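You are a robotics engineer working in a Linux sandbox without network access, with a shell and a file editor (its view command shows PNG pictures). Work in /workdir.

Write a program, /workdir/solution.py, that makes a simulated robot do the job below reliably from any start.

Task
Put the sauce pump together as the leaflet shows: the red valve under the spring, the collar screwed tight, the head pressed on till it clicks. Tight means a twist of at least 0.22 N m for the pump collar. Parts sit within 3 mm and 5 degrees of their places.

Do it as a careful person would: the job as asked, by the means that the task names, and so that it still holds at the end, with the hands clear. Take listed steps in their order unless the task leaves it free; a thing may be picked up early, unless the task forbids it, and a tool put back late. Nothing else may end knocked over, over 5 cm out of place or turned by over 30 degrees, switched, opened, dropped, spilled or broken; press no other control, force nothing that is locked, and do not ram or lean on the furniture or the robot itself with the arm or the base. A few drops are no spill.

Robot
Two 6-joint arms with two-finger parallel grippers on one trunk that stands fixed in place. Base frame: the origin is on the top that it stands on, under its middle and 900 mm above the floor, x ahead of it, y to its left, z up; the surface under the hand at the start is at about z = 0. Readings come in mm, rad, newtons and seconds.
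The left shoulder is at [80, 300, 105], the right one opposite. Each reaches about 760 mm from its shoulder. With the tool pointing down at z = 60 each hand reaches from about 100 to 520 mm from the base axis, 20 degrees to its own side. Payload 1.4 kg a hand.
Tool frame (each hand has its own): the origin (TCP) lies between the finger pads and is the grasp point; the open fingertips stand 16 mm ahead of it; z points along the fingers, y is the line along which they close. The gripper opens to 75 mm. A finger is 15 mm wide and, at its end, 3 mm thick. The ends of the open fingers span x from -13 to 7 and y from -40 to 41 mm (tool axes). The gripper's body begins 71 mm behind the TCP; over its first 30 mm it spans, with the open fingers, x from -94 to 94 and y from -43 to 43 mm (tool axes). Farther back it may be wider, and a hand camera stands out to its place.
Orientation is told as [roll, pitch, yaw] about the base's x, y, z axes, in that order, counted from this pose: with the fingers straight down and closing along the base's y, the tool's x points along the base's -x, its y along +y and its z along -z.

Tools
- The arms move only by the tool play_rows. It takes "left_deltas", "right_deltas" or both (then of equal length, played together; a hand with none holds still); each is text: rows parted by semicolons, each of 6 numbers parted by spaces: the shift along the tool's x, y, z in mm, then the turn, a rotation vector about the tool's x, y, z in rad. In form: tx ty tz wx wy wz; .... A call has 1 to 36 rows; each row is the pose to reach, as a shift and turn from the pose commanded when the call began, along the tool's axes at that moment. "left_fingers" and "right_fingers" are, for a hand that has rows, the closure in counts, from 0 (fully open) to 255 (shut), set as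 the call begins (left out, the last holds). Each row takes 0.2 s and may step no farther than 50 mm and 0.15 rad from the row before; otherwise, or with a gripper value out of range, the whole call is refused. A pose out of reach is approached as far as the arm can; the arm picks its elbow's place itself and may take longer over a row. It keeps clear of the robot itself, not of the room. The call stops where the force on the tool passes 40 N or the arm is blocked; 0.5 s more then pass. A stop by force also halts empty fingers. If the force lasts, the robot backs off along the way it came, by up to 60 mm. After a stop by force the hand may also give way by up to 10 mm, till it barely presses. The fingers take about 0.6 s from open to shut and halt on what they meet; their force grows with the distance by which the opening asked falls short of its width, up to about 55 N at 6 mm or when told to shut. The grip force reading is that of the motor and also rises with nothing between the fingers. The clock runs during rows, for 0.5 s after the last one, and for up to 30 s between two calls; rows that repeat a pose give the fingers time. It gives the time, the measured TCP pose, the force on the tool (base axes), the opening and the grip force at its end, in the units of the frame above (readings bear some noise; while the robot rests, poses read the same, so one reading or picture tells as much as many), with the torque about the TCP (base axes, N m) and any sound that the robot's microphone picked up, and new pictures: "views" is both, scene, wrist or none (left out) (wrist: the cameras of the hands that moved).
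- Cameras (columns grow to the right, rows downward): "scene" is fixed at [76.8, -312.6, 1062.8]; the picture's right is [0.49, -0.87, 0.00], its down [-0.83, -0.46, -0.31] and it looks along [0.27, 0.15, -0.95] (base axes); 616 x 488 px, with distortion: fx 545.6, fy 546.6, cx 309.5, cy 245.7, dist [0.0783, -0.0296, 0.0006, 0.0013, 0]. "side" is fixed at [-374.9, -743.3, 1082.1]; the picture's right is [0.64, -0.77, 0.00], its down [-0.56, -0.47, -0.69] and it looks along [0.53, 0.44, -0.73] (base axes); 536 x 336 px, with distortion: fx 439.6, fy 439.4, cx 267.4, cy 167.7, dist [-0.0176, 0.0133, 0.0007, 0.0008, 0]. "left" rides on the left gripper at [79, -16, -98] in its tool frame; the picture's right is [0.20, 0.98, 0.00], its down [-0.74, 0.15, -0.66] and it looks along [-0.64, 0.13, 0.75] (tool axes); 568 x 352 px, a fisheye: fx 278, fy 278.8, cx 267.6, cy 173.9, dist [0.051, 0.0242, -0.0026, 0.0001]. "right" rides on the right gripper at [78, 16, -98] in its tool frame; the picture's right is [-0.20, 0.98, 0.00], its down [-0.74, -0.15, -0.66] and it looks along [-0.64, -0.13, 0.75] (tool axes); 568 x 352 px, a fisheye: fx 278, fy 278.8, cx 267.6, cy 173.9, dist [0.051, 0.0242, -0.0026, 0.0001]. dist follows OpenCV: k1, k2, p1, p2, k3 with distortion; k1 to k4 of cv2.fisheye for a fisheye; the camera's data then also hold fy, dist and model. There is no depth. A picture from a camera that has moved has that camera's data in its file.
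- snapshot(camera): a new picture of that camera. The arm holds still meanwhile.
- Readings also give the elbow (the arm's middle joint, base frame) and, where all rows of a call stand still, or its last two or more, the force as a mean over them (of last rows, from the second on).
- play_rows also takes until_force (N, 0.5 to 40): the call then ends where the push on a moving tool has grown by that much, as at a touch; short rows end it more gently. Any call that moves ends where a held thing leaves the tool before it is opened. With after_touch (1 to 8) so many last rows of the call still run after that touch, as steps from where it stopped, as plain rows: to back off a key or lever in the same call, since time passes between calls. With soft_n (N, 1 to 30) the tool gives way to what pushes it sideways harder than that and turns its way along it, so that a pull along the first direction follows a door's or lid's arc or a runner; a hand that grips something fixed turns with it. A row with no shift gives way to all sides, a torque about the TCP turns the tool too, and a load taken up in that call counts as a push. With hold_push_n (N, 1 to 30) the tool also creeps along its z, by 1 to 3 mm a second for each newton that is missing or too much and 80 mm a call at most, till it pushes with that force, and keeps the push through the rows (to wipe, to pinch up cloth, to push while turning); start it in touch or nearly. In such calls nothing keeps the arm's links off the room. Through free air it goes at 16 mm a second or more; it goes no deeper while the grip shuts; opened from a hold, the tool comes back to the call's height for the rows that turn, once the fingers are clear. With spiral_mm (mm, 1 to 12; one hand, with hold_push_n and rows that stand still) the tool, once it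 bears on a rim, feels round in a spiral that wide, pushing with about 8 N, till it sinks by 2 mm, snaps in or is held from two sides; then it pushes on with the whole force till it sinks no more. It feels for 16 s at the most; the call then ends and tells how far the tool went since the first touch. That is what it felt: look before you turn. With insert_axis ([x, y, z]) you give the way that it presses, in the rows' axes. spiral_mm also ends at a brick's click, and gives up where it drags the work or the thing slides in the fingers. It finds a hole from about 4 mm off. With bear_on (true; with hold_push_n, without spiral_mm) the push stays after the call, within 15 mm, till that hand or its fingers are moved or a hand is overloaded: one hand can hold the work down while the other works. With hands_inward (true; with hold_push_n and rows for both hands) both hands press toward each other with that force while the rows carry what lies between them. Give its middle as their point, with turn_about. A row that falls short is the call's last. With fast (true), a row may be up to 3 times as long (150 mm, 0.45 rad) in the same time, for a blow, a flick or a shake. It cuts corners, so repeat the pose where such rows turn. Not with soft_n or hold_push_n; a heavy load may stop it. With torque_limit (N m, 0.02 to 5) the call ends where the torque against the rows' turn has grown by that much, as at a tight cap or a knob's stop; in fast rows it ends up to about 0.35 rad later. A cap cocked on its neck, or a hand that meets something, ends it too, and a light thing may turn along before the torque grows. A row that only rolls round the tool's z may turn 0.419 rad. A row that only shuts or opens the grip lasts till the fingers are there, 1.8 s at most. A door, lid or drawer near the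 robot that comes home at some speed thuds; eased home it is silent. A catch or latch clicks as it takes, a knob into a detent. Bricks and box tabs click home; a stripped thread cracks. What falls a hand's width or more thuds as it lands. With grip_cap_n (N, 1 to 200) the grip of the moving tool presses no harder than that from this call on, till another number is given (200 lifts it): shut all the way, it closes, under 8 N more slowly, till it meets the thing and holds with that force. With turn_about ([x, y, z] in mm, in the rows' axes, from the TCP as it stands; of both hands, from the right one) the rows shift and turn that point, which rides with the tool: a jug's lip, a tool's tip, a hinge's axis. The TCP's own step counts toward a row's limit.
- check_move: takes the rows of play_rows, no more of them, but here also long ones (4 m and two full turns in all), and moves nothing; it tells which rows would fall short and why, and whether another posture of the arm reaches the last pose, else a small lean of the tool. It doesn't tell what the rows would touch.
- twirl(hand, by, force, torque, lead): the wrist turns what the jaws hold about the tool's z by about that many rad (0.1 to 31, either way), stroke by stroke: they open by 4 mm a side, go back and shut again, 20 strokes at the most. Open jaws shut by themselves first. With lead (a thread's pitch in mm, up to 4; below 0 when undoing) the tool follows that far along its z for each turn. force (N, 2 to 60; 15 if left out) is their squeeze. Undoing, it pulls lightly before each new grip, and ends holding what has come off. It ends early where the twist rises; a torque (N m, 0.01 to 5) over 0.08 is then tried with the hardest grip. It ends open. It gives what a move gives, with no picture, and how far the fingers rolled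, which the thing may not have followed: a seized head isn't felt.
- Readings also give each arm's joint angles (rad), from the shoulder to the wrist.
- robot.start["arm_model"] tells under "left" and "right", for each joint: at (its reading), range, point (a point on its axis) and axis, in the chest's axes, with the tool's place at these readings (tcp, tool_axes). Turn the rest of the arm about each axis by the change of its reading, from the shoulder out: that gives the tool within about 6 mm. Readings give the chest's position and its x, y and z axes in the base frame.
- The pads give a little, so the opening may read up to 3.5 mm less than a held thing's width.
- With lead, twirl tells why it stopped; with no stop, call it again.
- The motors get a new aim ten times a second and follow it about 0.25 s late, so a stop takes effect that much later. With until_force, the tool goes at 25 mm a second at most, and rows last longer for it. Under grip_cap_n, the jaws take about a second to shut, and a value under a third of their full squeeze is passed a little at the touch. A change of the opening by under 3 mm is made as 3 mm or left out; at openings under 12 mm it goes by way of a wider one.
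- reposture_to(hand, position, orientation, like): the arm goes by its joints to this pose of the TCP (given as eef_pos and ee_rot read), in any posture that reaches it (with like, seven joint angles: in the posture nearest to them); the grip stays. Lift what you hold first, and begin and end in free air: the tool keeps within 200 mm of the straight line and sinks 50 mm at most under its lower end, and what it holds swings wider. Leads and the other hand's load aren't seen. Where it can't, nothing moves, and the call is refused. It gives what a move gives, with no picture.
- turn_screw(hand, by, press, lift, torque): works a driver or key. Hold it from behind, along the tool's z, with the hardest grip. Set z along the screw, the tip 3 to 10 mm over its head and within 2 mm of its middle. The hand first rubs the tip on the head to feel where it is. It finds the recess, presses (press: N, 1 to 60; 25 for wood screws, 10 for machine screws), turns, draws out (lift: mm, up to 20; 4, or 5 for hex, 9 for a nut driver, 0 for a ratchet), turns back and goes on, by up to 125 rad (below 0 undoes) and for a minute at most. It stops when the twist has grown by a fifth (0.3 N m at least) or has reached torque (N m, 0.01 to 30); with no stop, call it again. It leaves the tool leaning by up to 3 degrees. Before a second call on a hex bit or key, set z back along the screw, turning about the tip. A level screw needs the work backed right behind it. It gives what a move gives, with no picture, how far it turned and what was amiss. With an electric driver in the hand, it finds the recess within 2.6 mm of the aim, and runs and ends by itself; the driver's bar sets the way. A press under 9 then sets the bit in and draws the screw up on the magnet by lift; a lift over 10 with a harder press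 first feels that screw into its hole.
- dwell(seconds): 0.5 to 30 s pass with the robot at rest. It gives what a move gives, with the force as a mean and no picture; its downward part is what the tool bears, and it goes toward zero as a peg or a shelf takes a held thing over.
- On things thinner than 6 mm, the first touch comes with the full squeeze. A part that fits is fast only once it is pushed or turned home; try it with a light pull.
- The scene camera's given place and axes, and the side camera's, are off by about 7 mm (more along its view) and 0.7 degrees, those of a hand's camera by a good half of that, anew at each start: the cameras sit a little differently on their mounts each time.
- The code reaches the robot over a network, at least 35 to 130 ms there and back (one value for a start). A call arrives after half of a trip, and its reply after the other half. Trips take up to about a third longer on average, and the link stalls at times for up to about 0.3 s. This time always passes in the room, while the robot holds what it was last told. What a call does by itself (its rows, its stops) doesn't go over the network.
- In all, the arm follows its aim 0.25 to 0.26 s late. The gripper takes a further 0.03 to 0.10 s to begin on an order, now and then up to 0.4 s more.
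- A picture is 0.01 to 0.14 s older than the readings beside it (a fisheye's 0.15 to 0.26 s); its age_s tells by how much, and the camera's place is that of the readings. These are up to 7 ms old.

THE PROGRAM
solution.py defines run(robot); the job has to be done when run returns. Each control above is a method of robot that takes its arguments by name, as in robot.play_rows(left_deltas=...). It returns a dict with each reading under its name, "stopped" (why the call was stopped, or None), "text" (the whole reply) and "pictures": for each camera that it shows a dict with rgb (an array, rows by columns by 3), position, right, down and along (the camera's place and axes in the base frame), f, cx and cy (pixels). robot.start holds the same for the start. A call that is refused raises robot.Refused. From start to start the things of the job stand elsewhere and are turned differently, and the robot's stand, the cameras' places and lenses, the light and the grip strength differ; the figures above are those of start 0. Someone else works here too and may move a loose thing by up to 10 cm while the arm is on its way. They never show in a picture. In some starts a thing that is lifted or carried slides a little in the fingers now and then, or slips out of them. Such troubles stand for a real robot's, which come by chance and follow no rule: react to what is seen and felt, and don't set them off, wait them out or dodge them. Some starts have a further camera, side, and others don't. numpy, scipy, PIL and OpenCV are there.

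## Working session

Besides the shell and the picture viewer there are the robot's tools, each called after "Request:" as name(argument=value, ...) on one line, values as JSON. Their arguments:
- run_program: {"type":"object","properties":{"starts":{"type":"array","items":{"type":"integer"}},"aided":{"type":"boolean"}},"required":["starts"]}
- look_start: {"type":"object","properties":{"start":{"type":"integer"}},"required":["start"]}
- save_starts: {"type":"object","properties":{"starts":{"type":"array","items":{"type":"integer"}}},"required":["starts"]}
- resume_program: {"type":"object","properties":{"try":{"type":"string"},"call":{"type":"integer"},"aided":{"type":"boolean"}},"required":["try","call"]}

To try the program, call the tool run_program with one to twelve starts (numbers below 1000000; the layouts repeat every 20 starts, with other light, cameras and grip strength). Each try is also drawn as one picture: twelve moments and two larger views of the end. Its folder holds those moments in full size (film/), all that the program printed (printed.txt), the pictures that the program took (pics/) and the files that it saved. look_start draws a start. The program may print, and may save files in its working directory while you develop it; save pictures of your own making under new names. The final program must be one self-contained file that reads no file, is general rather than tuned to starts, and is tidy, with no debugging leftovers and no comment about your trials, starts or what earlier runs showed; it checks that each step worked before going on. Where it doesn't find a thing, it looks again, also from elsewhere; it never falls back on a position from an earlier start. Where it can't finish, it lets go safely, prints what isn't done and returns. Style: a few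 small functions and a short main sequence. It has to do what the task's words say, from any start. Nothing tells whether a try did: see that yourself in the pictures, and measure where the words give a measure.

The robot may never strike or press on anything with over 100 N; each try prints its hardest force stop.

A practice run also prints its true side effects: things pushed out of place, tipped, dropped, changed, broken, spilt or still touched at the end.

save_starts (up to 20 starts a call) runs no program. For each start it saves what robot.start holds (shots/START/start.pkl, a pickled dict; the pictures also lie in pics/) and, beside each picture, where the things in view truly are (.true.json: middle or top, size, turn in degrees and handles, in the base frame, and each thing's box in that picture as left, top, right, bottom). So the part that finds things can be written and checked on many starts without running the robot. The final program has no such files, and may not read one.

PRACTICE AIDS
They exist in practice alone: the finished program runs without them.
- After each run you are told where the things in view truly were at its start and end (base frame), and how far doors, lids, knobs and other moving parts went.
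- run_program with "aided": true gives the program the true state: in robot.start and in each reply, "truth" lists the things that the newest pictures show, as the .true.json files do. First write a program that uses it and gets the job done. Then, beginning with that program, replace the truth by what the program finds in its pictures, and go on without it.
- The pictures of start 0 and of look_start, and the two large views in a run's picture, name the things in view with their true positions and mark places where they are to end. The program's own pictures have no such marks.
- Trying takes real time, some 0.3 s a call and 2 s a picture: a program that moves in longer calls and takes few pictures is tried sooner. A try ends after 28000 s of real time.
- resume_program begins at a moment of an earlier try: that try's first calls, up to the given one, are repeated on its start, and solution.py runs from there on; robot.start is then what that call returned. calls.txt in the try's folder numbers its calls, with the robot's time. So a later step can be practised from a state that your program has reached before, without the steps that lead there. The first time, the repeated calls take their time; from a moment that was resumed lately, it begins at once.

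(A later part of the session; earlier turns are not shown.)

Request:
run_program(starts=[220,222,223,228,230,232,233,235,236,239], aided=true)

```text
start 220: the program ran to its end; ended at 1578 s after 879 calls; force stops 0; side effects: none; picture: runs/049_start220/film.png
truly, at the start (base frame, mm): sauce crock middle [231.0, -177.0, 62.0], turned 142.0 degrees; crock lid middle [196.0, 52.0, 25.0], turned -110.0 degrees; pump barrel middle [390.0, -32.0, 60.0], turned -131.0 degrees; foot valve middle [451.0, 67.0, 8.0], turned -56.0 degrees; return spring middle [399.0, -411.0, 35.0], turned 125.0 degrees; pump plunger middle [360.0, -295.0, 60.0], turned -90.0 degrees; portion ring middle [378.0, -461.0, 18.0], turned -32.0 degrees; portion ring middle [328.0, -412.0, 18.0], turned -130.0 degrees; pump collar middle [408.0, -189.0, 25.0], turned 128.0 degrees; pump head middle [181.0, -395.0, 24.0], turned -146.0 degrees; cup of grounds middle [320.0, 330.0, 33.0], turned -90.0 degrees; roasted bean jar middle [360.0, 200.0, 50.0], turned -90.0 degrees; print key middle [543.0, -310.0, 79.0], slid to -0.0 (shut 0.0, open 3.0); label printer middle [560.0, -270.0, 51.0], turned -90.0 degrees; pump drying board middle [285.0, -170.0, 14.0], turned -90.0 degrees; label printer cover middle [611.0, -270.0, 91.0], turned to -0.0 degrees (shut 0.0, open 95.0)
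truly, at the end (base frame, mm): sauce crock middle [234.0, -175.0, 62.0], turned 142.0 degrees; crock lid middle [234.0, -175.0, 119.0], turned -128.0 degrees; pump barrel middle [235.0, -174.0, 94.0], turned 176.0 degrees; foot valve middle [235.0, -174.0, 60.0], turned -124.0 degrees; return spring middle [236.0, -175.0, 91.0], turned 180.0 degrees; pump plunger middle [235.0, -175.0, 161.0], turned -112.0 degrees; portion ring middle [235.0, -175.0, 152.0], turned 21.0 degrees; portion ring middle [235.0, -175.0, 164.0], turned -150.0 degrees; pump collar middle [234.0, -175.0, 133.0], turned 35.0 degrees; pump head middle [249.0, -156.0, 213.0], turned 142.0 degrees; teal t-shirt middle [48.0, 584.0, 32.0], its own corners (two of the hem, then the upper outer ends) [[-31.0, 579.0, 1.0], [41.0, 589.0, 1.0], [98.0, 486.0, 1.0], [-7.0, 661.0, 1.0]], the middle of its top edge [132.0, 562.0, 5.0], 20% lying open; bench brush middle [200.0, 520.0, 7.0], turned -82.0 degrees; sample pouch middle [270.0, -680.0, 6.0]; probe thermometer middle [199.0, 293.0, 9.0], turned -100.0 degrees; new lot bean jar middle [370.0, 580.0, 50.0], turned -90.0 degrees; sample pouch middle [270.0, -795.0, 6.0]
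truly, parts that move: print key slides from 0 (shut) to 3 (open) mm: -0 at the start, -0 to -0 on the way, -0 at the end; label printer cover turns from 0 (shut) to 95 (open) degrees: -0 at the start, -0 to -0 on the way, -0 at the end; grinder crank turns from 0 (shut) to 360 (open) degrees: -0 at the start, -0 to -0 on the way, -0 at the end; sealer jaw turns from -24 (shut) to 0 (open) degrees: -24 at the start, -24 to -24 on the way, -24 at the end
The lid is in its place.
The barrel is in its place.
The valve is in its place.
The spring is in its place.
The plunger is in its place.
The collar is in its place.
The first ring is in its place.
The second ring is in its place.
The head is in its place.
The pump is together.

start 222: the program ran to its end; ended at 1569 s after 852 calls; force stops 0; side effects: none; picture: runs/049_start222/film.png
truly, at the start (base frame, mm): sauce crock middle [236.0, 4.0, 62.0], turned -17.0 degrees; crock lid middle [217.0, 285.0, 25.0], turned -119.0 degrees; pump barrel middle [343.0, 290.0, 60.0], turned 28.0 degrees; foot valve middle [413.0, 249.0, 20.0], turned 77.0 degrees; return spring middle [433.0, -102.0, 35.0], turned -26.0 degrees; pump plunger middle [387.0, -110.0, 60.0], turned -90.0 degrees; portion ring middle [344.0, -66.0, 18.0], turned 148.0 degrees; portion ring middle [456.0, 117.0, 12.0], turned -89.0 degrees; pump collar middle [223.0, -131.0, 25.0], turned 99.0 degrees; pump head middle [415.0, -4.0, 24.0], turned -142.0 degrees; roasted bean jar middle [410.0, 400.0, 50.0], turned -90.0 degrees; sauce pump leaflet middle [605.0, 282.0, 133.0], turned -87.0 degrees; sample pouch middle [320.0, -480.0, 6.0]; cup of grounds middle [370.0, 530.0, 33.0], turned -90.0 degrees; sealer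 jaw middle [640.0, -401.0, 160.0], turned to -24.0 degrees (shut -24.0, open 0.0); print key middle [593.0, -110.0, 79.0], slid to -0.0 (shut 0.0, open 3.0)
truly, at the end (base frame, mm): sauce crock middle [237.0, 6.0, 62.0], turned -18.0 degrees; crock lid middle [236.0, 5.0, 119.0], turned 162.0 degrees; pump barrel middle [237.0, 6.0, 94.0], turned -64.0 degrees; foot valve middle [237.0, 6.0, 60.0], turned -30.0 degrees; return spring middle [238.0, 6.0, 91.0], turned -84.0 degrees; pump plunger middle [237.0, 6.0, 161.0], turned -137.0 degrees; portion ring middle [237.0, 5.0, 152.0], turned 102.0 degrees; portion ring middle [237.0, 5.0, 164.0], turned -50.0 degrees; pump collar middle [236.0, 5.0, 133.0], turned 41.0 degrees; pump head middle [229.0, -18.0, 211.0], turned -17.0 degrees; teal t-shirt middle [98.0, 784.0, 32.0], its own corners (two of the hem, then the upper outer ends) [[19.0, 779.0, 1.0], [91.0, 789.0, 1.0], [148.0, 686.0, 1.0], [43.0, 861.0, 1.0]], the middle of its top edge [182.0, 762.0, 5.0], 20% lying open; probe thermometer middle [249.0, 493.0, 9.0], turned -100.0 degrees; bench brush middle [250.0, 720.0, 7.0], turned -82.0 degrees; sample pouch middle [320.0, -595.0, 6.0]; sample pouch middle [320.0, -480.0, 6.0]; cup of grounds middle [370.0, 530.0, 33.0], turned -90.0 degrees
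truly, parts that move: sealer jaw turns from -24 (shut) to 0 (open) degrees: -24 at the start, -24 to -24 on the way, -24 at the end; print key slides from 0 (shut) to 3 (open) mm: -0 at the start, -0 to -0 on the way, -0 at the end; sealer timer dial turns from 0 (shut) to 100 (open) degrees: 0 at the start, 0 to 0 on the way, 0 at the end; label printer cover turns from 0 (shut) to 95 (open) degrees: -0 at the start, -0 to -0 on the way, -0 at the end; grinder crank turns from 0 (shut) to 360 (open) degrees: -0 at the start, -0 to -0 on the way, -0 at the end
The lid is in its place.
The barrel is in its place.
The valve is in its place.
The spring is in its place.
The plunger is in its place.
Looking again, as the collar is not where it was.
The collar is in its place.
The first ring is in its place.
The second ring is in its place.
The head is in its place.
The pump is together.

start 223: the program ran to its end; ended at 1723 s after 963 calls; force stops 0; side effects: none; picture: runs/049_start223/film.png
truly, at the start (base frame, mm): sauce crock middle [343.0, -122.0, 62.0], turned -19.0 degrees; crock lid middle [272.0, 42.0, 25.0], turned -8.0 degrees; pump barrel middle [311.0, 169.0, 60.0], turned 29.0 degrees; foot valve middle [432.0, 126.0, 20.0], turned -26.0 degrees; return spring middle [490.0, -329.0, 9.0], turned -91.0 degrees; pump plunger middle [410.0, -245.0, 60.0], turned -90.0 degrees; portion ring middle [214.0, -335.0, 18.0], turned -76.0 degrees; portion ring middle [436.0, -412.0, 18.0], turned 86.0 degrees; pump collar middle [210.0, -222.0, 25.0], turned -177.0 degrees; pump head middle [300.0, -365.0, 24.0], turned -92.0 degrees; roasted bean jar middle [410.0, 250.0, 50.0], turned -90.0 degrees; cup of grounds middle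 [370.0, 380.0, 33.0], turned -90.0 degrees; print key middle [593.0, -260.0, 79.0], slid to -0.0 (shut 0.0, open 3.0); probe thermometer middle [249.0, 343.0, 9.0], turned -100.0 degrees; pump drying board middle [335.0, -120.0, 14.0], turned -90.0 degrees; label printer middle [610.0, -220.0, 51.0], turned -90.0 degrees
truly, at the end (base frame, mm): sauce crock middle [346.0, -123.0, 62.0], turned -19.0 degrees; crock lid middle [346.0, -122.0, 119.0], turned -19.0 degrees; pump barrel middle [347.0, -123.0, 94.0], turned -21.0 degrees; foot valve middle [347.0, -123.0, 60.0], turned -47.0 degrees; return spring middle [348.0, -123.0, 91.0], turned 19.0 degrees; pump plunger middle [346.0, -122.0, 161.0], turned -140.0 degrees; portion ring middle [346.0, -122.0, 152.0], turned 25.0 degrees; portion ring middle [346.0, -122.0, 164.0], turned -159.0 degrees; pump collar middle [346.0, -122.0, 133.0], turned 179.0 degrees; pump head middle [338.0, -145.0, 212.0], turned -19.0 degrees; teal t-shirt middle [98.0, 634.0, 32.0], its own corners (two of the hem, then the upper outer ends) [[19.0, 629.0, 1.0], [91.0, 639.0, 1.0], [148.0, 536.0, 1.0], [43.0, 711.0, 1.0]], the middle of its top edge [182.0, 612.0, 5.0], 20% lying open; bench brush middle [250.0, 570.0, 7.0], turned -82.0 degrees; probe thermometer middle [249.0, 343.0, 9.0], turned -100.0 degrees; sample pouch middle [320.0, -630.0, 6.0]; sample pouch middle [320.0, -745.0, 6.0]; cup of grounds middle [370.0, 380.0, 33.0], turned -90.0 degrees
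truly, parts that move: print key slides from 0 (shut) to 3 (open) mm: -0 at the start, -0 to -0 on the way, -0 at the end; label printer cover turns from 0 (shut) to 95 (open) degrees: -0 at the start, -0 to -0 on the way, -0 at the end; sealer jaw turns from -24 (shut) to 0 (open) degrees: -24 at the start, -24 to -24 on the way, -24 at the end; grinder crank turns from 0 (shut) to 360 (open) degrees: -0 at the start, -0 to -0 on the way, -0 at the end; sealer timer dial turns from 0 (shut) to 100 (open) degrees: 0 at the start, 0 to 0 on the way, 0 at the end
The lid is in its place.
The barrel is in its place.
The valve is in its place.
Looking again, as something is in the fingers' way.
The spring is in its place.
The plunger is in its place.
The collar is in its place.
The first ring is in its place.
The second ring is in its place.
The head is in its place.
The pump is together.

start 228: the program ran to its end; ended at 1942 s after 997 calls; force stops 0; side effects: none; picture: runs/049_start228/film.png
truly, at the start (base frame, mm): sauce crock middle [318.0, -240.0, 62.0], turned 165.0 degrees; crock lid middle [240.0, 18.0, 25.0], turned 147.0 degrees; pump barrel middle [515.0, -235.0, 16.0], turned -111.0 degrees; foot valve middle [382.0, -143.0, 20.0], turned 10.0 degrees; return spring middle [245.0, -358.0, 35.0], turned 2.0 degrees; pump plunger middle [410.0, -345.0, 60.0], turned -90.0 degrees; portion ring middle [419.0, -279.0, 18.0], turned -107.0 degrees; portion ring middle [482.0, -516.0, 12.0], turned -82.0 degrees; pump collar middle [361.0, -490.0, 25.0], turned -154.0 degrees; pump head middle [285.0, -461.0, 24.0], turned -172.0 degrees; roasted bean jar middle [410.0, 150.0, 50.0], turned -90.0 degrees; cup of grounds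 middle [370.0, 280.0, 33.0], turned -90.0 degrees; probe thermometer middle [249.0, 243.0, 9.0], turned -100.0 degrees; sample pouch middle [320.0, -730.0, 6.0]; grinder crank middle [570.0, 451.0, 159.0], turned to -0.0 degrees (shut 0.0, open 360.0); bench brush middle [250.0, 470.0, 7.0], turned -82.0 degrees
truly, at the end (base frame, mm): sauce crock middle [320.0, -239.0, 62.0], turned 165.0 degrees; crock lid middle [321.0, -240.0, 119.0], turned 75.0 degrees; pump barrel middle [321.0, -239.0, 94.0], turned 17.0 degrees; foot valve middle [321.0, -240.0, 60.0], turned 85.0 degrees; return spring middle [322.0, -240.0, 91.0], turned -14.0 degrees; pump plunger middle [320.0, -239.0, 161.0], turned -134.0 degrees; portion ring middle [321.0, -239.0, 152.0], turned 72.0 degrees; portion ring middle [321.0, -239.0, 164.0], turned -155.0 degrees; pump collar middle [321.0, -240.0, 133.0], turned 177.0 degrees; pump head middle [327.0, -216.0, 213.0], turned 165.0 degrees; teal t-shirt middle [98.0, 534.0, 32.0], its own corners (two of the hem, then the upper outer ends) [[19.0, 529.0, 1.0], [91.0, 539.0, 1.0], [148.0, 436.0, 1.0], [43.0, 611.0, 1.0]], the middle of its top edge [182.0, 512.0, 5.0], 20% lying open; bench brush middle [250.0, 470.0, 7.0], turned -82.0 degrees; sample pouch middle [320.0, -730.0, 6.0]; probe thermometer middle [249.0, 243.0, 9.0], turned -100.0 degrees; new lot bean jar middle [420.0, 530.0, 50.0], turned -90.0 degrees
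truly, parts that move: grinder crank turns from 0 (shut) to 360 (open) degrees: -0 at the start, -0 to -0 on the way, -0 at the end; print key slides from 0 (shut) to 3 (open) mm: -0 at the start, -0 to -0 on the way, -0 at the end; label printer cover turns from 0 (shut) to 95 (open) degrees: -0 at the start, -0 to -0 on the way, -0 at the end; sealer jaw turns from -24 (shut) to 0 (open) degrees: -24 at the start, -24 to -24 on the way, -24 at the end
The lid is in its place.
The barrel is in its place.
The valve is in its place.
The spring is in its place.
The plunger is in its place.
The collar is in its place.
The first ring is in its place.
Looking again, as something is in the fingers' way.
The second ring is in its place.
The head is in its place.
The pump is together.

start 230: the program ran to its end; ended at 2359 s after 1210 calls; force stops 0; side effects: none; picture: runs/049_start230/film.png
truly, at the start (base frame, mm): sauce crock middle [218.0, -114.0, 62.0], turned -70.0 degrees; crock lid middle [221.0, 134.0, 25.0], turned 16.0 degrees; pump barrel middle [464.0, -90.0, 16.0], turned 88.0 degrees; foot valve middle [408.0, 169.0, 20.0], turned 81.0 degrees; return spring middle [261.0, 34.0, 35.0], turned 105.0 degrees; pump plunger middle [360.0, -195.0, 60.0], turned -90.0 degrees; portion ring middle [213.0, -301.0, 18.0], turned -177.0 degrees; portion ring middle [339.0, -152.0, 18.0], turned -16.0 degrees; pump collar middle [413.0, -252.0, 25.0], turned 83.0 degrees; pump head middle [360.0, -398.0, 14.0], turned 72.0 degrees; roasted bean jar middle [360.0, 300.0, 50.0], turned -90.0 degrees; print key middle [543.0, -210.0, 79.0], slid to -0.0 (shut 0.0, open 3.0); cup of grounds middle [320.0, 430.0, 33.0], turned -90.0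 degrees; sauce pump leaflet middle [548.0, 170.0, 133.0], turned -86.0 degrees; label printer middle [560.0, -170.0, 51.0], turned -90.0 degrees; label printer cover middle [611.0, -170.0, 91.0], turned to -0.0 degrees (shut 0.0, open 95.0)
truly, at the end (base frame, mm): sauce crock middle [220.0, -113.0, 62.0], turned -70.0 degrees; crock lid middle [221.0, -113.0, 119.0], turned -71.0 degrees; pump barrel middle [221.0, -113.0, 94.0], turned 106.0 degrees; foot valve middle [221.0, -113.0, 60.0], turned -41.0 degrees; return spring middle [222.0, -113.0, 91.0], turned 145.0 degrees; pump plunger middle [220.0, -113.0, 161.0], turned -147.0 degrees; portion ring middle [221.0, -113.0, 164.0], turned 157.0 degrees; portion ring middle [221.0, -113.0, 152.0], turned 49.0 degrees; pump collar middle [221.0, -113.0, 133.0], turned 63.0 degrees; pump head middle [197.0, -122.0, 212.0], turned -70.0 degrees; teal t-shirt middle [48.0, 684.0, 32.0], its own corners (two of the hem, then the upper outer ends) [[-31.0, 679.0, 1.0], [41.0, 689.0, 1.0], [98.0, 586.0, 1.0], [-7.0, 761.0, 1.0]], the middle of its top edge [132.0, 662.0, 5.0], 20% lying open; bench brush middle [200.0, 620.0, 7.0], turned -82.0 degrees; sample pouch middle [270.0, -580.0, 6.0]; probe thermometer middle [198.0, 393.0, 9.0], turned -100.0 degrees; sample pouch middle [270.0, -695.0, 6.0]; cup of grounds middle [320.0, 430.0, 33.0], turned -90.0 degrees
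truly, parts that move: print key slides from 0 (shut) to 3 (open) mm: -0 at the start, -0 to -0 on the way, -0 at the end; label printer cover turns from 0 (shut) to 95 (open) degrees: -0 at the start, -0 to -0 on the way, -0 at the end; sealer jaw turns from -24 (shut) to 0 (open) degrees: -24 at the start, -24 to -24 on the way, -24 at the end; grinder crank turns from 0 (shut) to 360 (open) degrees: -0 at the start, -0 to -0 on the way, -0 at the end; kenya drawer slides from 0 (shut) to 240 (open) mm: 0 at the start, 0 to 0 on the way, 0 at the end; sealer timer dial turns from 0 (shut) to 100 (open) degrees: 0 at the start, 0 to 0 on the way, 0 at the end
The lid is in its place.
The barrel is in its place.
Looking again, as the valve slipped out of the fingers.
Looking again, as the valve slipped out of the fingers.
The valve is in its place.
The spring is in its place.
The plunger is in its place.
The collar is in its place.
The first ring is in its place.
The second ring is in its place.
The head is in its place.
The pump is together.

start 232: the program ran to its end; ended at 1864 s after 845 calls; force stops 0; side effects: none; picture: runs/049_start232/film.png
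truly, at the start (base frame, mm): sauce crock middle [191.0, -205.0, 60.0], turned 85.0 degrees; crock lid middle [275.0, 108.0, 25.0], turned -22.0 degrees; pump barrel middle [321.0, -33.0, 60.0], turned 81.0 degrees; foot valve middle [496.0, 134.0, 8.0], turned -56.0 degrees; return spring middle [500.0, -31.0, 9.0], turned -96.0 degrees; pump plunger middle [410.0, -195.0, 60.0], turned -90.0 degrees; portion ring middle [302.0, -232.0, 18.0], turned 13.0 degrees; portion ring middle [313.0, -284.0, 18.0], turned 144.0 degrees; pump collar middle [353.0, -96.0, 25.0], turned 11.0 degrees; pump head middle [444.0, -321.0, 24.0], turned 34.0 degrees; roasted bean jar middle [410.0, 300.0, 50.0], turned -90.0 degrees; cup of grounds middle [370.0, 430.0, 33.0], turned -90.0 degrees; print key middle [593.0, -210.0, 79.0], slid to -0.0 (shut 0.0, open 3.0); probe thermometer middle [249.0, 393.0, 9.0], turned -100.0 degrees; sauce pump leaflet middle [636.0, 173.0, 133.0], turned -83.0 degrees; pump drying board middle [335.0, -70.0, 14.0], turned -90.0 degrees
truly, at the end (base frame, mm): sauce crock middle [188.0, -206.0, 60.0], turned 88.0 degrees; crock lid middle [177.0, -213.0, 119.0], turned -93.0 degrees; pump barrel middle [275.0, 104.0, 60.0], turned 125.0 degrees; foot valve middle [496.0, 134.0, 8.0], turned -56.0 degrees; return spring middle [500.0, -31.0, 9.0], turned -96.0 degrees; pump plunger middle [411.0, -195.0, 60.0], turned -90.0 degrees; portion ring middle [303.0, -232.0, 18.0], turned 13.0 degrees; portion ring middle [314.0, -284.0, 18.0], turned 144.0 degrees; pump collar middle [354.0, -96.0, 25.0], turned 11.0 degrees; pump head middle [444.0, -321.0, 24.0], turned 34.0 degrees; teal t-shirt middle [98.0, 684.0, 32.0], its own corners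 (two of the hem, then the upper outer ends) [[19.0, 679.0, 1.0], [91.0, 689.0, 1.0], [148.0, 586.0, 1.0], [43.0, 761.0, 1.0]], the middle of its top edge [182.0, 662.0, 5.0], 20% lying open; bench brush middle [250.0, 620.0, 7.0], turned -82.0 degrees; probe thermometer middle [249.0, 393.0, 9.0], turned -100.0 degrees; sample pouch middle [320.0, -580.0, 6.0]; sample pouch middle [320.0, -695.0, 6.0]; cup of grounds middle [370.0, 430.0, 33.0], turned -90.0 degrees
truly, parts that move: print key slides from 0 (shut) to 3 (open) mm: -0 at the start, -0 to -0 on the way, -0 at the end; label printer cover turns from 0 (shut) to 95 (open) degrees: -0 at the start, -0 to -0 on the way, -0 at the end; sealer jaw turns from -24 (shut) to 0 (open) degrees: -24 at the start, -24 to -24 on the way, -24 at the end; grinder crank turns from 0 (shut) to 360 (open) degrees: -0 at the start, -0 to -0 on the way, -0 at the end; sealer timer dial turns from 0 (shut) to 100 (open) degrees: 0 at the start, 0 to 0 on the way, 0 at the end
Looking again, as the lid does not go in.
The lid is in its place.
Stopping, as the barrel would not go into its place. Not done: barrel, valve, spring, plunger, collar, first ring, second ring, head.

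start 233: the program ran to its end; ended at 1812 s after 985 calls; force stops 0; side effects: none; picture: runs/049_start233/film.png
truly, at the start (base frame, mm): sauce crock middle [307.0, 19.0, 62.0], turned -90.0 degrees; crock lid middle [193.0, 233.0, 24.0], turned -95.0 degrees; pump barrel middle [327.0, 193.0, 60.0], turned 126.0 degrees; foot valve middle [396.0, 188.0, 20.0], turned 20.0 degrees; return spring middle [444.0, 46.0, 35.0], turned 96.0 degrees; pump plunger middle [408.0, -105.0, 60.0], turned -90.0 degrees; portion ring middle [212.0, -191.0, 18.0], turned 4.0 degrees; portion ring middle [481.0, 88.0, 12.0], turned 95.0 degrees; pump collar middle [227.0, -97.0, 25.0], turned 165.0 degrees; pump head middle [398.0, -294.0, 24.0], turned -56.0 degrees; roasted bean jar middle [410.0, 400.0, 50.0], turned -90.0 degrees; sample pouch middle [320.0, -480.0, 6.0]; cup of grounds middle [370.0, 530.0, 33.0], turned -90.0 degrees; sauce pump leaflet middle [649.0, 227.0, 133.0], turned -89.0 degrees; sealer jaw middle [640.0, -401.0, 160.0], turned to -24.0 degrees (shut -24.0, open 0.0); print key middle [593.0, -110.0, 79.0], slid to -0.0 (shut 0.0, open 3.0)
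truly, at the end (base frame, mm): sauce crock middle [309.0, 19.0, 62.0], turned -90.0 degrees; crock lid middle [310.0, 19.0, 119.0], turned -180.0 degrees; pump barrel middle [310.0, 19.0, 94.0], turned 54.0 degrees; foot valve middle [310.0, 19.0, 60.0], turned 37.0 degrees; return spring middle [310.0, 19.0, 91.0], turned 124.0 degrees; pump plunger middle [310.0, 19.0, 161.0], turned -135.0 degrees; portion ring middle [310.0, 19.0, 152.0], turned -6.0 degrees; portion ring middle [310.0, 20.0, 164.0], turned -15.0 degrees; pump collar middle [310.0, 19.0, 133.0], turned 90.0 degrees; pump head middle [286.0, 18.0, 212.0], turned -88.0 degrees; probe thermometer middle [249.0, 493.0, 9.0], turned -100.0 degrees; teal t-shirt middle [98.0, 784.0, 32.0], its own corners (two of the hem, then the upper outer ends) [[19.0, 779.0, 1.0], [91.0, 789.0, 1.0], [148.0, 686.0, 1.0], [43.0, 861.0, 1.0]], the middle of its top edge [182.0, 762.0, 5.0], 20% lying open; bench brush middle [250.0, 720.0, 7.0], turned -82.0 degrees; sample pouch middle [320.0, -595.0, 6.0]; sample pouch middle [320.0, -480.0, 6.0]; cup of grounds middle [370.0, 530.0, 33.0], turned -90.0 degrees
truly, parts that move: sealer jaw turns from -24 (shut) to 0 (open) degrees: -24 at the start, -24 to -24 on the way, -24 at the end; print key slides from 0 (shut) to 3 (open) mm: -0 at the start, -0 to -0 on the way, -0 at the end; sealer timer dial turns from 0 (shut) to 100 (open) degrees: 0 at the start, 0 to 0 on the way, 0 at the end; label printer cover turns from 0 (shut) to 95 (open) degrees: -0 at the start, -0 to -0 on the way, -0 at the end; grinder crank turns from 0 (shut) to 360 (open) degrees: -0 at the start, -0 to -0 on the way, -0 at the end
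Looking again, as the lid slipped out of the fingers.
The lid is in its place.
The barrel is in its place.
The valve is in its place.
Looking again, as something is in the fingers' way.
The spring is in its place.
The plunger is in its place.
The collar is in its place.
The first ring is in its place.
Looking again, as something is in the fingers' way.
The second ring is in its place.
The head is in its place.
The pump is together.

start 235: the program ran to its end; ended at 1793 s after 1038 calls; force stops 0; side effects: none; picture: runs/049_start235/film.png
truly, at the start (base frame, mm): sauce crock middle [298.0, 22.0, 62.0], turned -89.0 degrees; crock lid middle [241.0, 262.0, 25.0], turned -47.0 degrees; pump barrel middle [437.0, 176.0, 60.0], turned 75.0 degrees; foot valve middle [445.0, 279.0, 20.0], turned 36.0 degrees; return spring middle [334.0, -158.0, 35.0], turned -177.0 degrees; pump plunger middle [399.0, -102.0, 60.0], turned -89.0 degrees; portion ring middle [469.0, -140.0, 12.0], turned 89.0 degrees; portion ring middle [313.0, -283.0, 18.0], turned -16.0 degrees; pump collar middle [234.0, -137.0, 25.0], turned -26.0 degrees; pump head middle [398.0, 17.0, 24.0], turned -156.0 degrees; roasted bean jar middle [410.0, 400.0, 50.0], turned -90.0 degrees; sample pouch middle [320.0, -480.0, 6.0]; sauce pump leaflet middle [640.0, 257.0, 133.0], turned -98.0 degrees; cup of grounds middle [370.0, 530.0, 33.0], turned -90.0 degrees; sealer jaw middle [640.0, -401.0, 160.0], turned to -24.0 degrees (shut -24.0, open 0.0); print key middle [593.0, -110.0, 79.0], slid to -0.0 (shut 0.0, open 3.0)
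truly, at the end (base frame, mm): sauce crock middle [299.0, 22.0, 62.0], turned -89.0 degrees; crock lid middle [300.0, 23.0, 119.0], turned -179.0 degrees; pump barrel middle [299.0, 23.0, 94.0], turned 16.0 degrees; foot valve middle [299.0, 23.0, 60.0], turned -68.0 degrees; portion ring middle [300.0, 23.0, 164.0], turned 137.0 degrees; portion ring middle [300.0, 23.0, 152.0], turned -61.0 degrees; pump collar middle [300.0, 23.0, 133.0], turned -24.0 degrees; pump head middle [275.0, 22.0, 212.0], turned -89.0 degrees; teal t-shirt middle [98.0, 784.0, 32.0], its own corners (two of the hem, then the upper outer ends) [[19.0, 779.0, 1.0], [91.0, 789.0, 1.0], [148.0, 686.0, 1.0], [43.0, 861.0, 1.0]], the middle of its top edge [182.0, 762.0, 5.0], 20% lying open; probe thermometer middle [249.0, 493.0, 9.0], turned -100.0 degrees; bench brush middle [250.0, 720.0, 7.0], turned -82.0 degrees; sample pouch middle [320.0, -595.0, 6.0]; sample pouch middle [320.0, -480.0, 6.0]; cup of grounds middle [370.0, 530.0, 33.0], turned -90.0 degrees
truly, parts that move: sealer jaw turns from -24 (shut) to 0 (open) degrees: -24 at the start, -24 to -24 on the way, -24 at the end; print key slides from 0 (shut) to 3 (open) mm: -0 at the start, -0 to -0 on the way, -0 at the end; sealer timer dial turns from 0 (shut) to 100 (open) degrees: 0 at the start, 0 to 0 on the way, 0 at the end; label printer cover turns from 0 (shut) to 95 (open) degrees: -0 at the start, -0 to -0 on the way, -0 at the end; grinder crank turns from 0 (shut) to 360 (open) degrees: -0 at the start, -0 to -0 on the way, -0 at the end
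Looking again, as the lid slipped out of the fingers.
The lid is in its place.
The barrel is in its place.
The valve is in its place.
Looking again, as the spring slipped out of the fingers.
The spring is in its place.
The plunger is in its place.
The collar is in its place.
The first ring is in its place.
Looking again, as the fingers did not close on the part as they should.
The second ring is in its place.
The head is in its place.
The pump is together.

start 236: the program ran to its end; ended at 1698 s after 920 calls; force stops 0; side effects: none; picture: runs/049_start236/film.png
truly, at the start (base frame, mm): sauce crock middle [313.0, -236.0, 62.0], turned -53.0 degrees; crock lid middle [215.0, 5.0, 25.0], turned 136.0 degrees; pump barrel middle [494.0, 32.0, 22.0], turned -47.0 degrees; foot valve middle [343.0, 62.0, 20.0], turned -167.0 degrees; return spring middle [239.0, -448.0, 35.0], turned 126.0 degrees; pump plunger middle [399.0, -353.0, 60.0], turned -89.0 degrees; portion ring middle [427.0, -226.0, 18.0], turned 10.0 degrees; portion ring middle [422.0, -312.0, 18.0], turned 126.0 degrees; pump collar middle [315.0, -117.0, 25.0], turned -94.0 degrees; pump head middle [480.0, -500.0, 17.0], turned 80.0 degrees; roasted bean jar middle [410.0, 150.0, 50.0], turned -90.0 degrees; cup of grounds middle [370.0, 280.0, 33.0], turned -90.0 degrees; pump drying board middle [322.0, -230.0, 14.0], turned -89.0 degrees; probe thermometer middle [249.0, 243.0, 9.0], turned -100.0 degrees; print key middle [593.0, -360.0, 79.0], slid to -0.0 (shut 0.0, open 3.0); label printer middle [610.0, -320.0, 51.0], turned -90.0 degrees
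truly, at the end (base frame, mm): sauce crock middle [315.0, -236.0, 62.0], turned -53.0 degrees; crock lid middle [315.0, -236.0, 119.0], turned 38.0 degrees; pump barrel middle [315.0, -235.0, 94.0], turned 37.0 degrees; foot valve middle [315.0, -235.0, 60.0], turned 111.0 degrees; return spring middle [316.0, -235.0, 91.0], turned 130.0 degrees; pump plunger middle [315.0, -235.0, 161.0], turned -130.0 degrees; portion ring middle [315.0, -235.0, 152.0], turned 124.0 degrees; portion ring middle [315.0, -235.0, 164.0], turned 104.0 degrees; pump collar middle [315.0, -236.0, 133.0], turned -103.0 degrees; pump head middle [296.0, -251.0, 211.0], turned -52.0 degrees; teal t-shirt middle [98.0, 534.0, 32.0], its own corners (two of the hem, then the upper outer ends) [[19.0, 529.0, 1.0], [91.0, 539.0, 1.0], [148.0, 436.0, 1.0], [43.0, 611.0, 1.0]], the middle of its top edge [182.0, 512.0, 5.0], 20% lying open; bench brush middle [250.0, 470.0, 7.0], turned -82.0 degrees; sample pouch middle [320.0, -730.0, 6.0]; probe thermometer middle [249.0, 243.0, 9.0], turned -100.0 degrees; new lot bean jar middle [420.0, 530.0, 50.0], turned -90.0 degrees
truly, parts that move: print key slides from 0 (shut) to 3 (open) mm: -0 at the start, -0 to -0 on the way, -0 at the end; label printer cover turns from 0 (shut) to 95 (open) degrees: -0 at the start, -0 to -0 on the way, -0 at the end; grinder crank turns from 0 (shut) to 360 (open) degrees: -0 at the start, -0 to -0 on the way, -0 at the end; sealer jaw turns from -24 (shut) to 0 (open) degrees: -24 at the start, -24 to -24 on the way, -24 at the end
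The lid is in its place.
The barrel is in its place.
The valve is in its place.
The spring is in its place.
The plunger is in its place.
Looking again, as the collar is not where it was.
The collar is in its place.
The first ring is in its place.
The second ring is in its place.
The head is in its place.
The pump is together.

start 239: the program ran to its end; ended at 1364 s after 827 calls; force stops 0; side effects: none; picture: runs/049_start239/film.png
truly, at the start (base frame, mm): sauce crock middle [261.0, 34.0, 62.0], turned 159.0 degrees; crock lid middle [227.0, 350.0, 25.0], turned 97.0 degrees; pump barrel middle [408.0, -53.0, 60.0], turned 53.0 degrees; foot valve middle [346.0, 413.0, 20.0], turned 134.0 degrees; return spring middle [472.0, -138.0, 35.0], turned 82.0 degrees; pump plunger middle [426.0, 1.0, 60.0], turned -91.0 degrees; portion ring middle [449.0, 122.0, 18.0], turned -78.0 degrees; portion ring middle [461.0, 50.0, 18.0], turned 28.0 degrees; pump collar middle [329.0, 236.0, 25.0], turned 94.0 degrees; pump head middle [287.0, -92.0, 24.0], turned 74.0 degrees; sample pouch middle [320.0, -380.0, 6.0]; pump drying board middle [353.0, 127.0, 14.0], turned -91.0 degrees; roasted bean jar middle [410.0, 500.0, 50.0], turned -90.0 degrees; sauce pump leaflet middle [637.0, 325.0, 133.0], turned -91.0 degrees; sealer jaw middle [640.0, -301.0, 160.0], turned to -24.0 degrees (shut -24.0, open 0.0); sample pouch middle [320.0, -495.0, 6.0]
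truly, at the end (base frame, mm): sauce crock middle [263.0, 35.0, 62.0], turned 159.0 degrees; crock lid middle [263.0, 36.0, 119.0], turned 69.0 degrees; pump barrel middle [263.0, 36.0, 94.0], turned 32.0 degrees; foot valve middle [263.0, 36.0, 60.0], turned 10.0 degrees; return spring middle [262.0, 36.0, 91.0], turned 157.0 degrees; pump plunger middle [263.0, 36.0, 161.0], turned -142.0 degrees; portion ring middle [264.0, 36.0, 164.0], turned -22.0 degrees; pump collar middle [263.0, 36.0, 133.0], turned 98.0 degrees; pump head middle [272.0, 58.0, 214.0], turned 159.0 degrees; probe thermometer middle [249.0, 593.0, 9.0], turned -100.0 degrees; sample pouch middle [320.0, -495.0, 6.0]; cup of grounds middle [370.0, 630.0, 33.0], turned -90.0 degrees; teal t-shirt middle [98.0, 884.0, 32.0], its own corners (two of the hem, then the upper outer ends) [[19.0, 879.0, 1.0], [91.0, 889.0, 1.0], [148.0, 786.0, 1.0], [43.0, 961.0, 1.0]], the middle of its top edge [182.0, 862.0, 5.0], 20% lying open; bench brush middle [250.0, 820.0, 7.0], turned -82.0 degrees; sample pouch middle [320.0, -380.0, 6.0]; roasted bean jar middle [410.0, 500.0, 50.0], turned -90.0 degrees
truly, parts that move: sealer jaw turns from -24 (shut) to 0 (open) degrees: -24 at the start, -24 to -24 on the way, -24 at the end; sealer timer dial turns from 0 (shut) to 100 (open) degrees: 0 at the start, 0 to 0 on the way, 0 at the end; print key slides from 0 (shut) to 3 (open) mm: -0 at the start, -0 to -0 on the way, -0 at the end; label printer cover turns from 0 (shut) to 95 (open) degrees: -0 at the start, -0 to -0 on the way, -0 at the end
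Looking again, as the lid is not where it was.
The lid is in its place.
The barrel is in its place.
The valve is in its place.
The spring is in its place.
The plunger is in its place.
The collar is in its place.
The first ring is in its place.
The second ring is in its place.
The head is in its place.
The pump is together.
```

```bash
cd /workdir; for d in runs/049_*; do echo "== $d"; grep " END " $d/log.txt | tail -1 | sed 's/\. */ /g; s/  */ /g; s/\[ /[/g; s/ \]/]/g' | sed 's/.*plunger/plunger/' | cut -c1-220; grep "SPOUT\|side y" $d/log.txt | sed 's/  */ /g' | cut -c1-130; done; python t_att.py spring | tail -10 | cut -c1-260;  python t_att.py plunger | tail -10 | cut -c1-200
```

```text
== runs/049_start220
plunger [1 0 102] t0 dy106; collar [0 0 108] t0 dy-107; first ring [1 0 134] t0 dy-121; second ring [1 0 146] t0 dy68; head [0 0 189] t3 dy0;
 752 side y-3.5
 763 SPOUT 0.61/0.68 y-3.3 TRUE [ 0. -0. 189.] t1 dy-3 L [ 0. 0. 94.] t0 dy0 down [81, 61]
 799 side y-1.9
 810 SPOUT 0.63/0.70 y-1.5 TRUE [ -0. 0. 189.] t3 dy-1 L [ 0. 0. 94.] t0 dy0 down [81, 61]
 849 side y2.4
 859 SPOUT 0.63/0.68 y-0.1 TRUE [ 0. 0. 189.] t3 dy0 L [ 0. 0. 94.] t0 dy0 down [82, 61]
== runs/049_start222
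plunger [0 0 102] t0 dy-119; collar [-1 -1 108] t0 dy59; first ring [0 -1 134] t0 dy120; second ring [0 -1 146] t180 dy-32; head [-1 -1 187] t3 dy1;
 814 side y0.5
 827 SPOUT 0.54/0.67 y0.8 TRUE [ -1. -1. 187.] t3 dy1 L [-1. -1. 94.] t0 dy0 down [67, 74]
== runs/049_start223
plunger [0 1 102] t0 dy-121; collar [0 1 108] t0 dy-162; first ring [0 1 134] t0 dy44; second ring [0 1 146] t0 dy-140; head [-0 1 188] t1 dy0;
 926 side y-0.1
 938 SPOUT 0.60/0.66 y-0.2 TRUE [ -0. 1. 188.] t1 dy0 L [ 0. 1. 94.] t0 dy0 down [67, 65]
== runs/049_start228
plunger [0 0 102] t0 dy61; collar [1 -1 108] t0 dy12; first ring [1 0 134] t0 dy-93; second ring [1 0 146] t180 dy40; head [1 -0 189] t2 dy0;
 931 side y0.9
 942 SPOUT 0.62/0.60 y0.2 TRUE [ -0. -0. 189.] t3 dy0 L [ 1. -1. 94.] t0 dy0 down [61, 53]
 968 side y-0.9
 978 SPOUT 0.62/0.55 y-0.4 TRUE [ 1. -0. 189.] t2 dy0 L [ 1. -1. 94.] t0 dy0 down [61, 52]
== runs/049_start230
plunger [0 0 102] t0 dy-77; collar [1 0 108] t0 dy133; first ring [1 0 134] t0 dy119; second ring [1 0 146] t0 dy-133; head [-0 -1 188] t3 dy0;
1172 side y-0.0
1185 SPOUT 0.59/0.62 y0.2 TRUE [ -0. -1. 188.] t3 dy0 L [ 1. 0. 94.] t0 dy-1 down [56, 74]
== runs/049_start232
plunger [223 11 2] t0 dy-178; collar [166 110 2] t0 dy-77; first ring [115 -26 2] t0 dy-75; second ring [126 -78 2] t0 dy56; head [243 -95 2] t0 dy-54;
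== runs/049_start233
plunger [1 0 102] t0 dy-45; collar [1 0 108] t0 dy-180; first ring [1 0 134] t0 dy84; second ring [1 1 146] t0 dy75; head [1 -0 188] t2 dy2;
 947 side y-0.2
 960 SPOUT 0.62/0.41 y1.4 TRUE [ 1. -0. 188.] t2 dy2 L [ 1. 0. 94.] t0 dy0 down [55, 55]
== runs/049_start235
plunger [0 1 102] t0 dy-32; collar [1 1 108] t0 dy65; first ring [1 1 134] t0 dy28; second ring [1 1 146] t180 dy-134; head [-0 0 188] t2 dy0;
1000 side y0.2
1013 SPOUT 0.59/0.70 y0.4 TRUE [ -0. 0. 188.] t2 dy0 L [ 1. 1. 94.] t0 dy0 down [67, 65]
== runs/049_start236
plunger [0 1 102] t0 dy-77; collar [0 0 108] t0 dy-50; first ring [0 1 134] t0 dy177; second ring [0 1 146] t0 dy157; head [-0 -0 187] t4 dy1;
 889 side y0.2
 901 SPOUT 0.61/0.62 y0.8 TRUE [ -0. -0. 187.] t4 dy1 L [ 0. 0. 94.] t0 dy1 down [61, 66]
== runs/049_start239
plunger [0 1 102] t0 dy59; collar [0 1 108] t0 dy-61; first ring [0 1 134] t0 dy104; second ring [1 1 146] t0 dy179; head [0 1 190] t3 dy0;
 789 side y1.7
 802 SPOUT 0.54/0.60 y0.1 TRUE [ 0. 1. 190.] t3 dy0 L [ 0. 1. 94.] t0 dy0 down [67, 55]
217 [l35 h42] | w222/30 | OK F14 d3 o2 t1>2 | dn F25 d4
220 [l25 h42] | w290/29 | OK F14 d1 o1 t3>1 | dn F31 d2
222 [l25 h42] | w291/40 | x F25 d5 o3 t0>5 | OK F10 d1 o2 t7>6 | dn F29 d1
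223 dn F7 d2 | [l55 h42] | dn F17 d0 | [l55 h42] | w188/31 | x F16 d4 o3 t179>179 | x F15 d12 o10 t178>178 | x F17 d5 o3 t178>176 | OK F10 d2 o2 t176>177 | dn F18 d3
228 [l25 h42] | w288/41 | OK F13 d1 o2 t1>2 | dn F32 d2
230 [l25 h42] | w218/31 | x F15 d0 o3 t2>2 | OK F15 d1 o1 t2>1 | dn F30 d3
233 [l25 h42] | [l35 h42] | w291/41 | x F17 d4 o4 t1>1 | OK F13 d4 o3 t1>0 | dn F22 d3
235 [l25 h42] | dn F6 d1 | [l35 h42] | w250/32 | x F15 d7 o6 t179>177 | OK F10 d1 o1 t179>178 | dn F32 d4
236 [l25 h42] | w250/32 | x F8 d6 o4 t1>5 | OK F15 d1 o4 t7>4 | dn F34 d3
239 [l25 h42] | w289/41 | OK F16 d0 o1 t2>2 | dn F29 d2
217 [l35 h58] | w292/32 | OK F24 d2 o0 t0>2 | dn F33 d5
220 [l35 h58] | w218/31 | OK F22 d0 o1 t2>1 | dn F38 d2
222 [l25 h58] | w292/41 | x F26 d1 o3 t1>1 | OK F21 d1 o1 t1>1 | dn F39 d4
223 [l35 h58] | w290/42 | OK F17 d1 o1 t1>0 | dn F34 d3
228 [l25 h58] | w288/41 | OK F25 d3 o2 t1>1 | dn F34 d2
230 [l25 h58] | w218/31 | OK F24 d1 o1 t1>1 | dn F36 d2
233 [l25 h58] | w220/30 | OK F18 d2 o0 t2>1 | dn F33 d2
235 [l25 h58] | w249/32 | OK F17 d0 o1 t1>1 | dn F37 d2
236 [l25 h58] | w248/32 | x F26 d0 o2 t1>2 | OK F26 d1 o1 t0>1 | dn F35 d2
239 [l35 h58] | w289/40 | OK F21 d2 o1 t1>2 | dn F38 d3
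```

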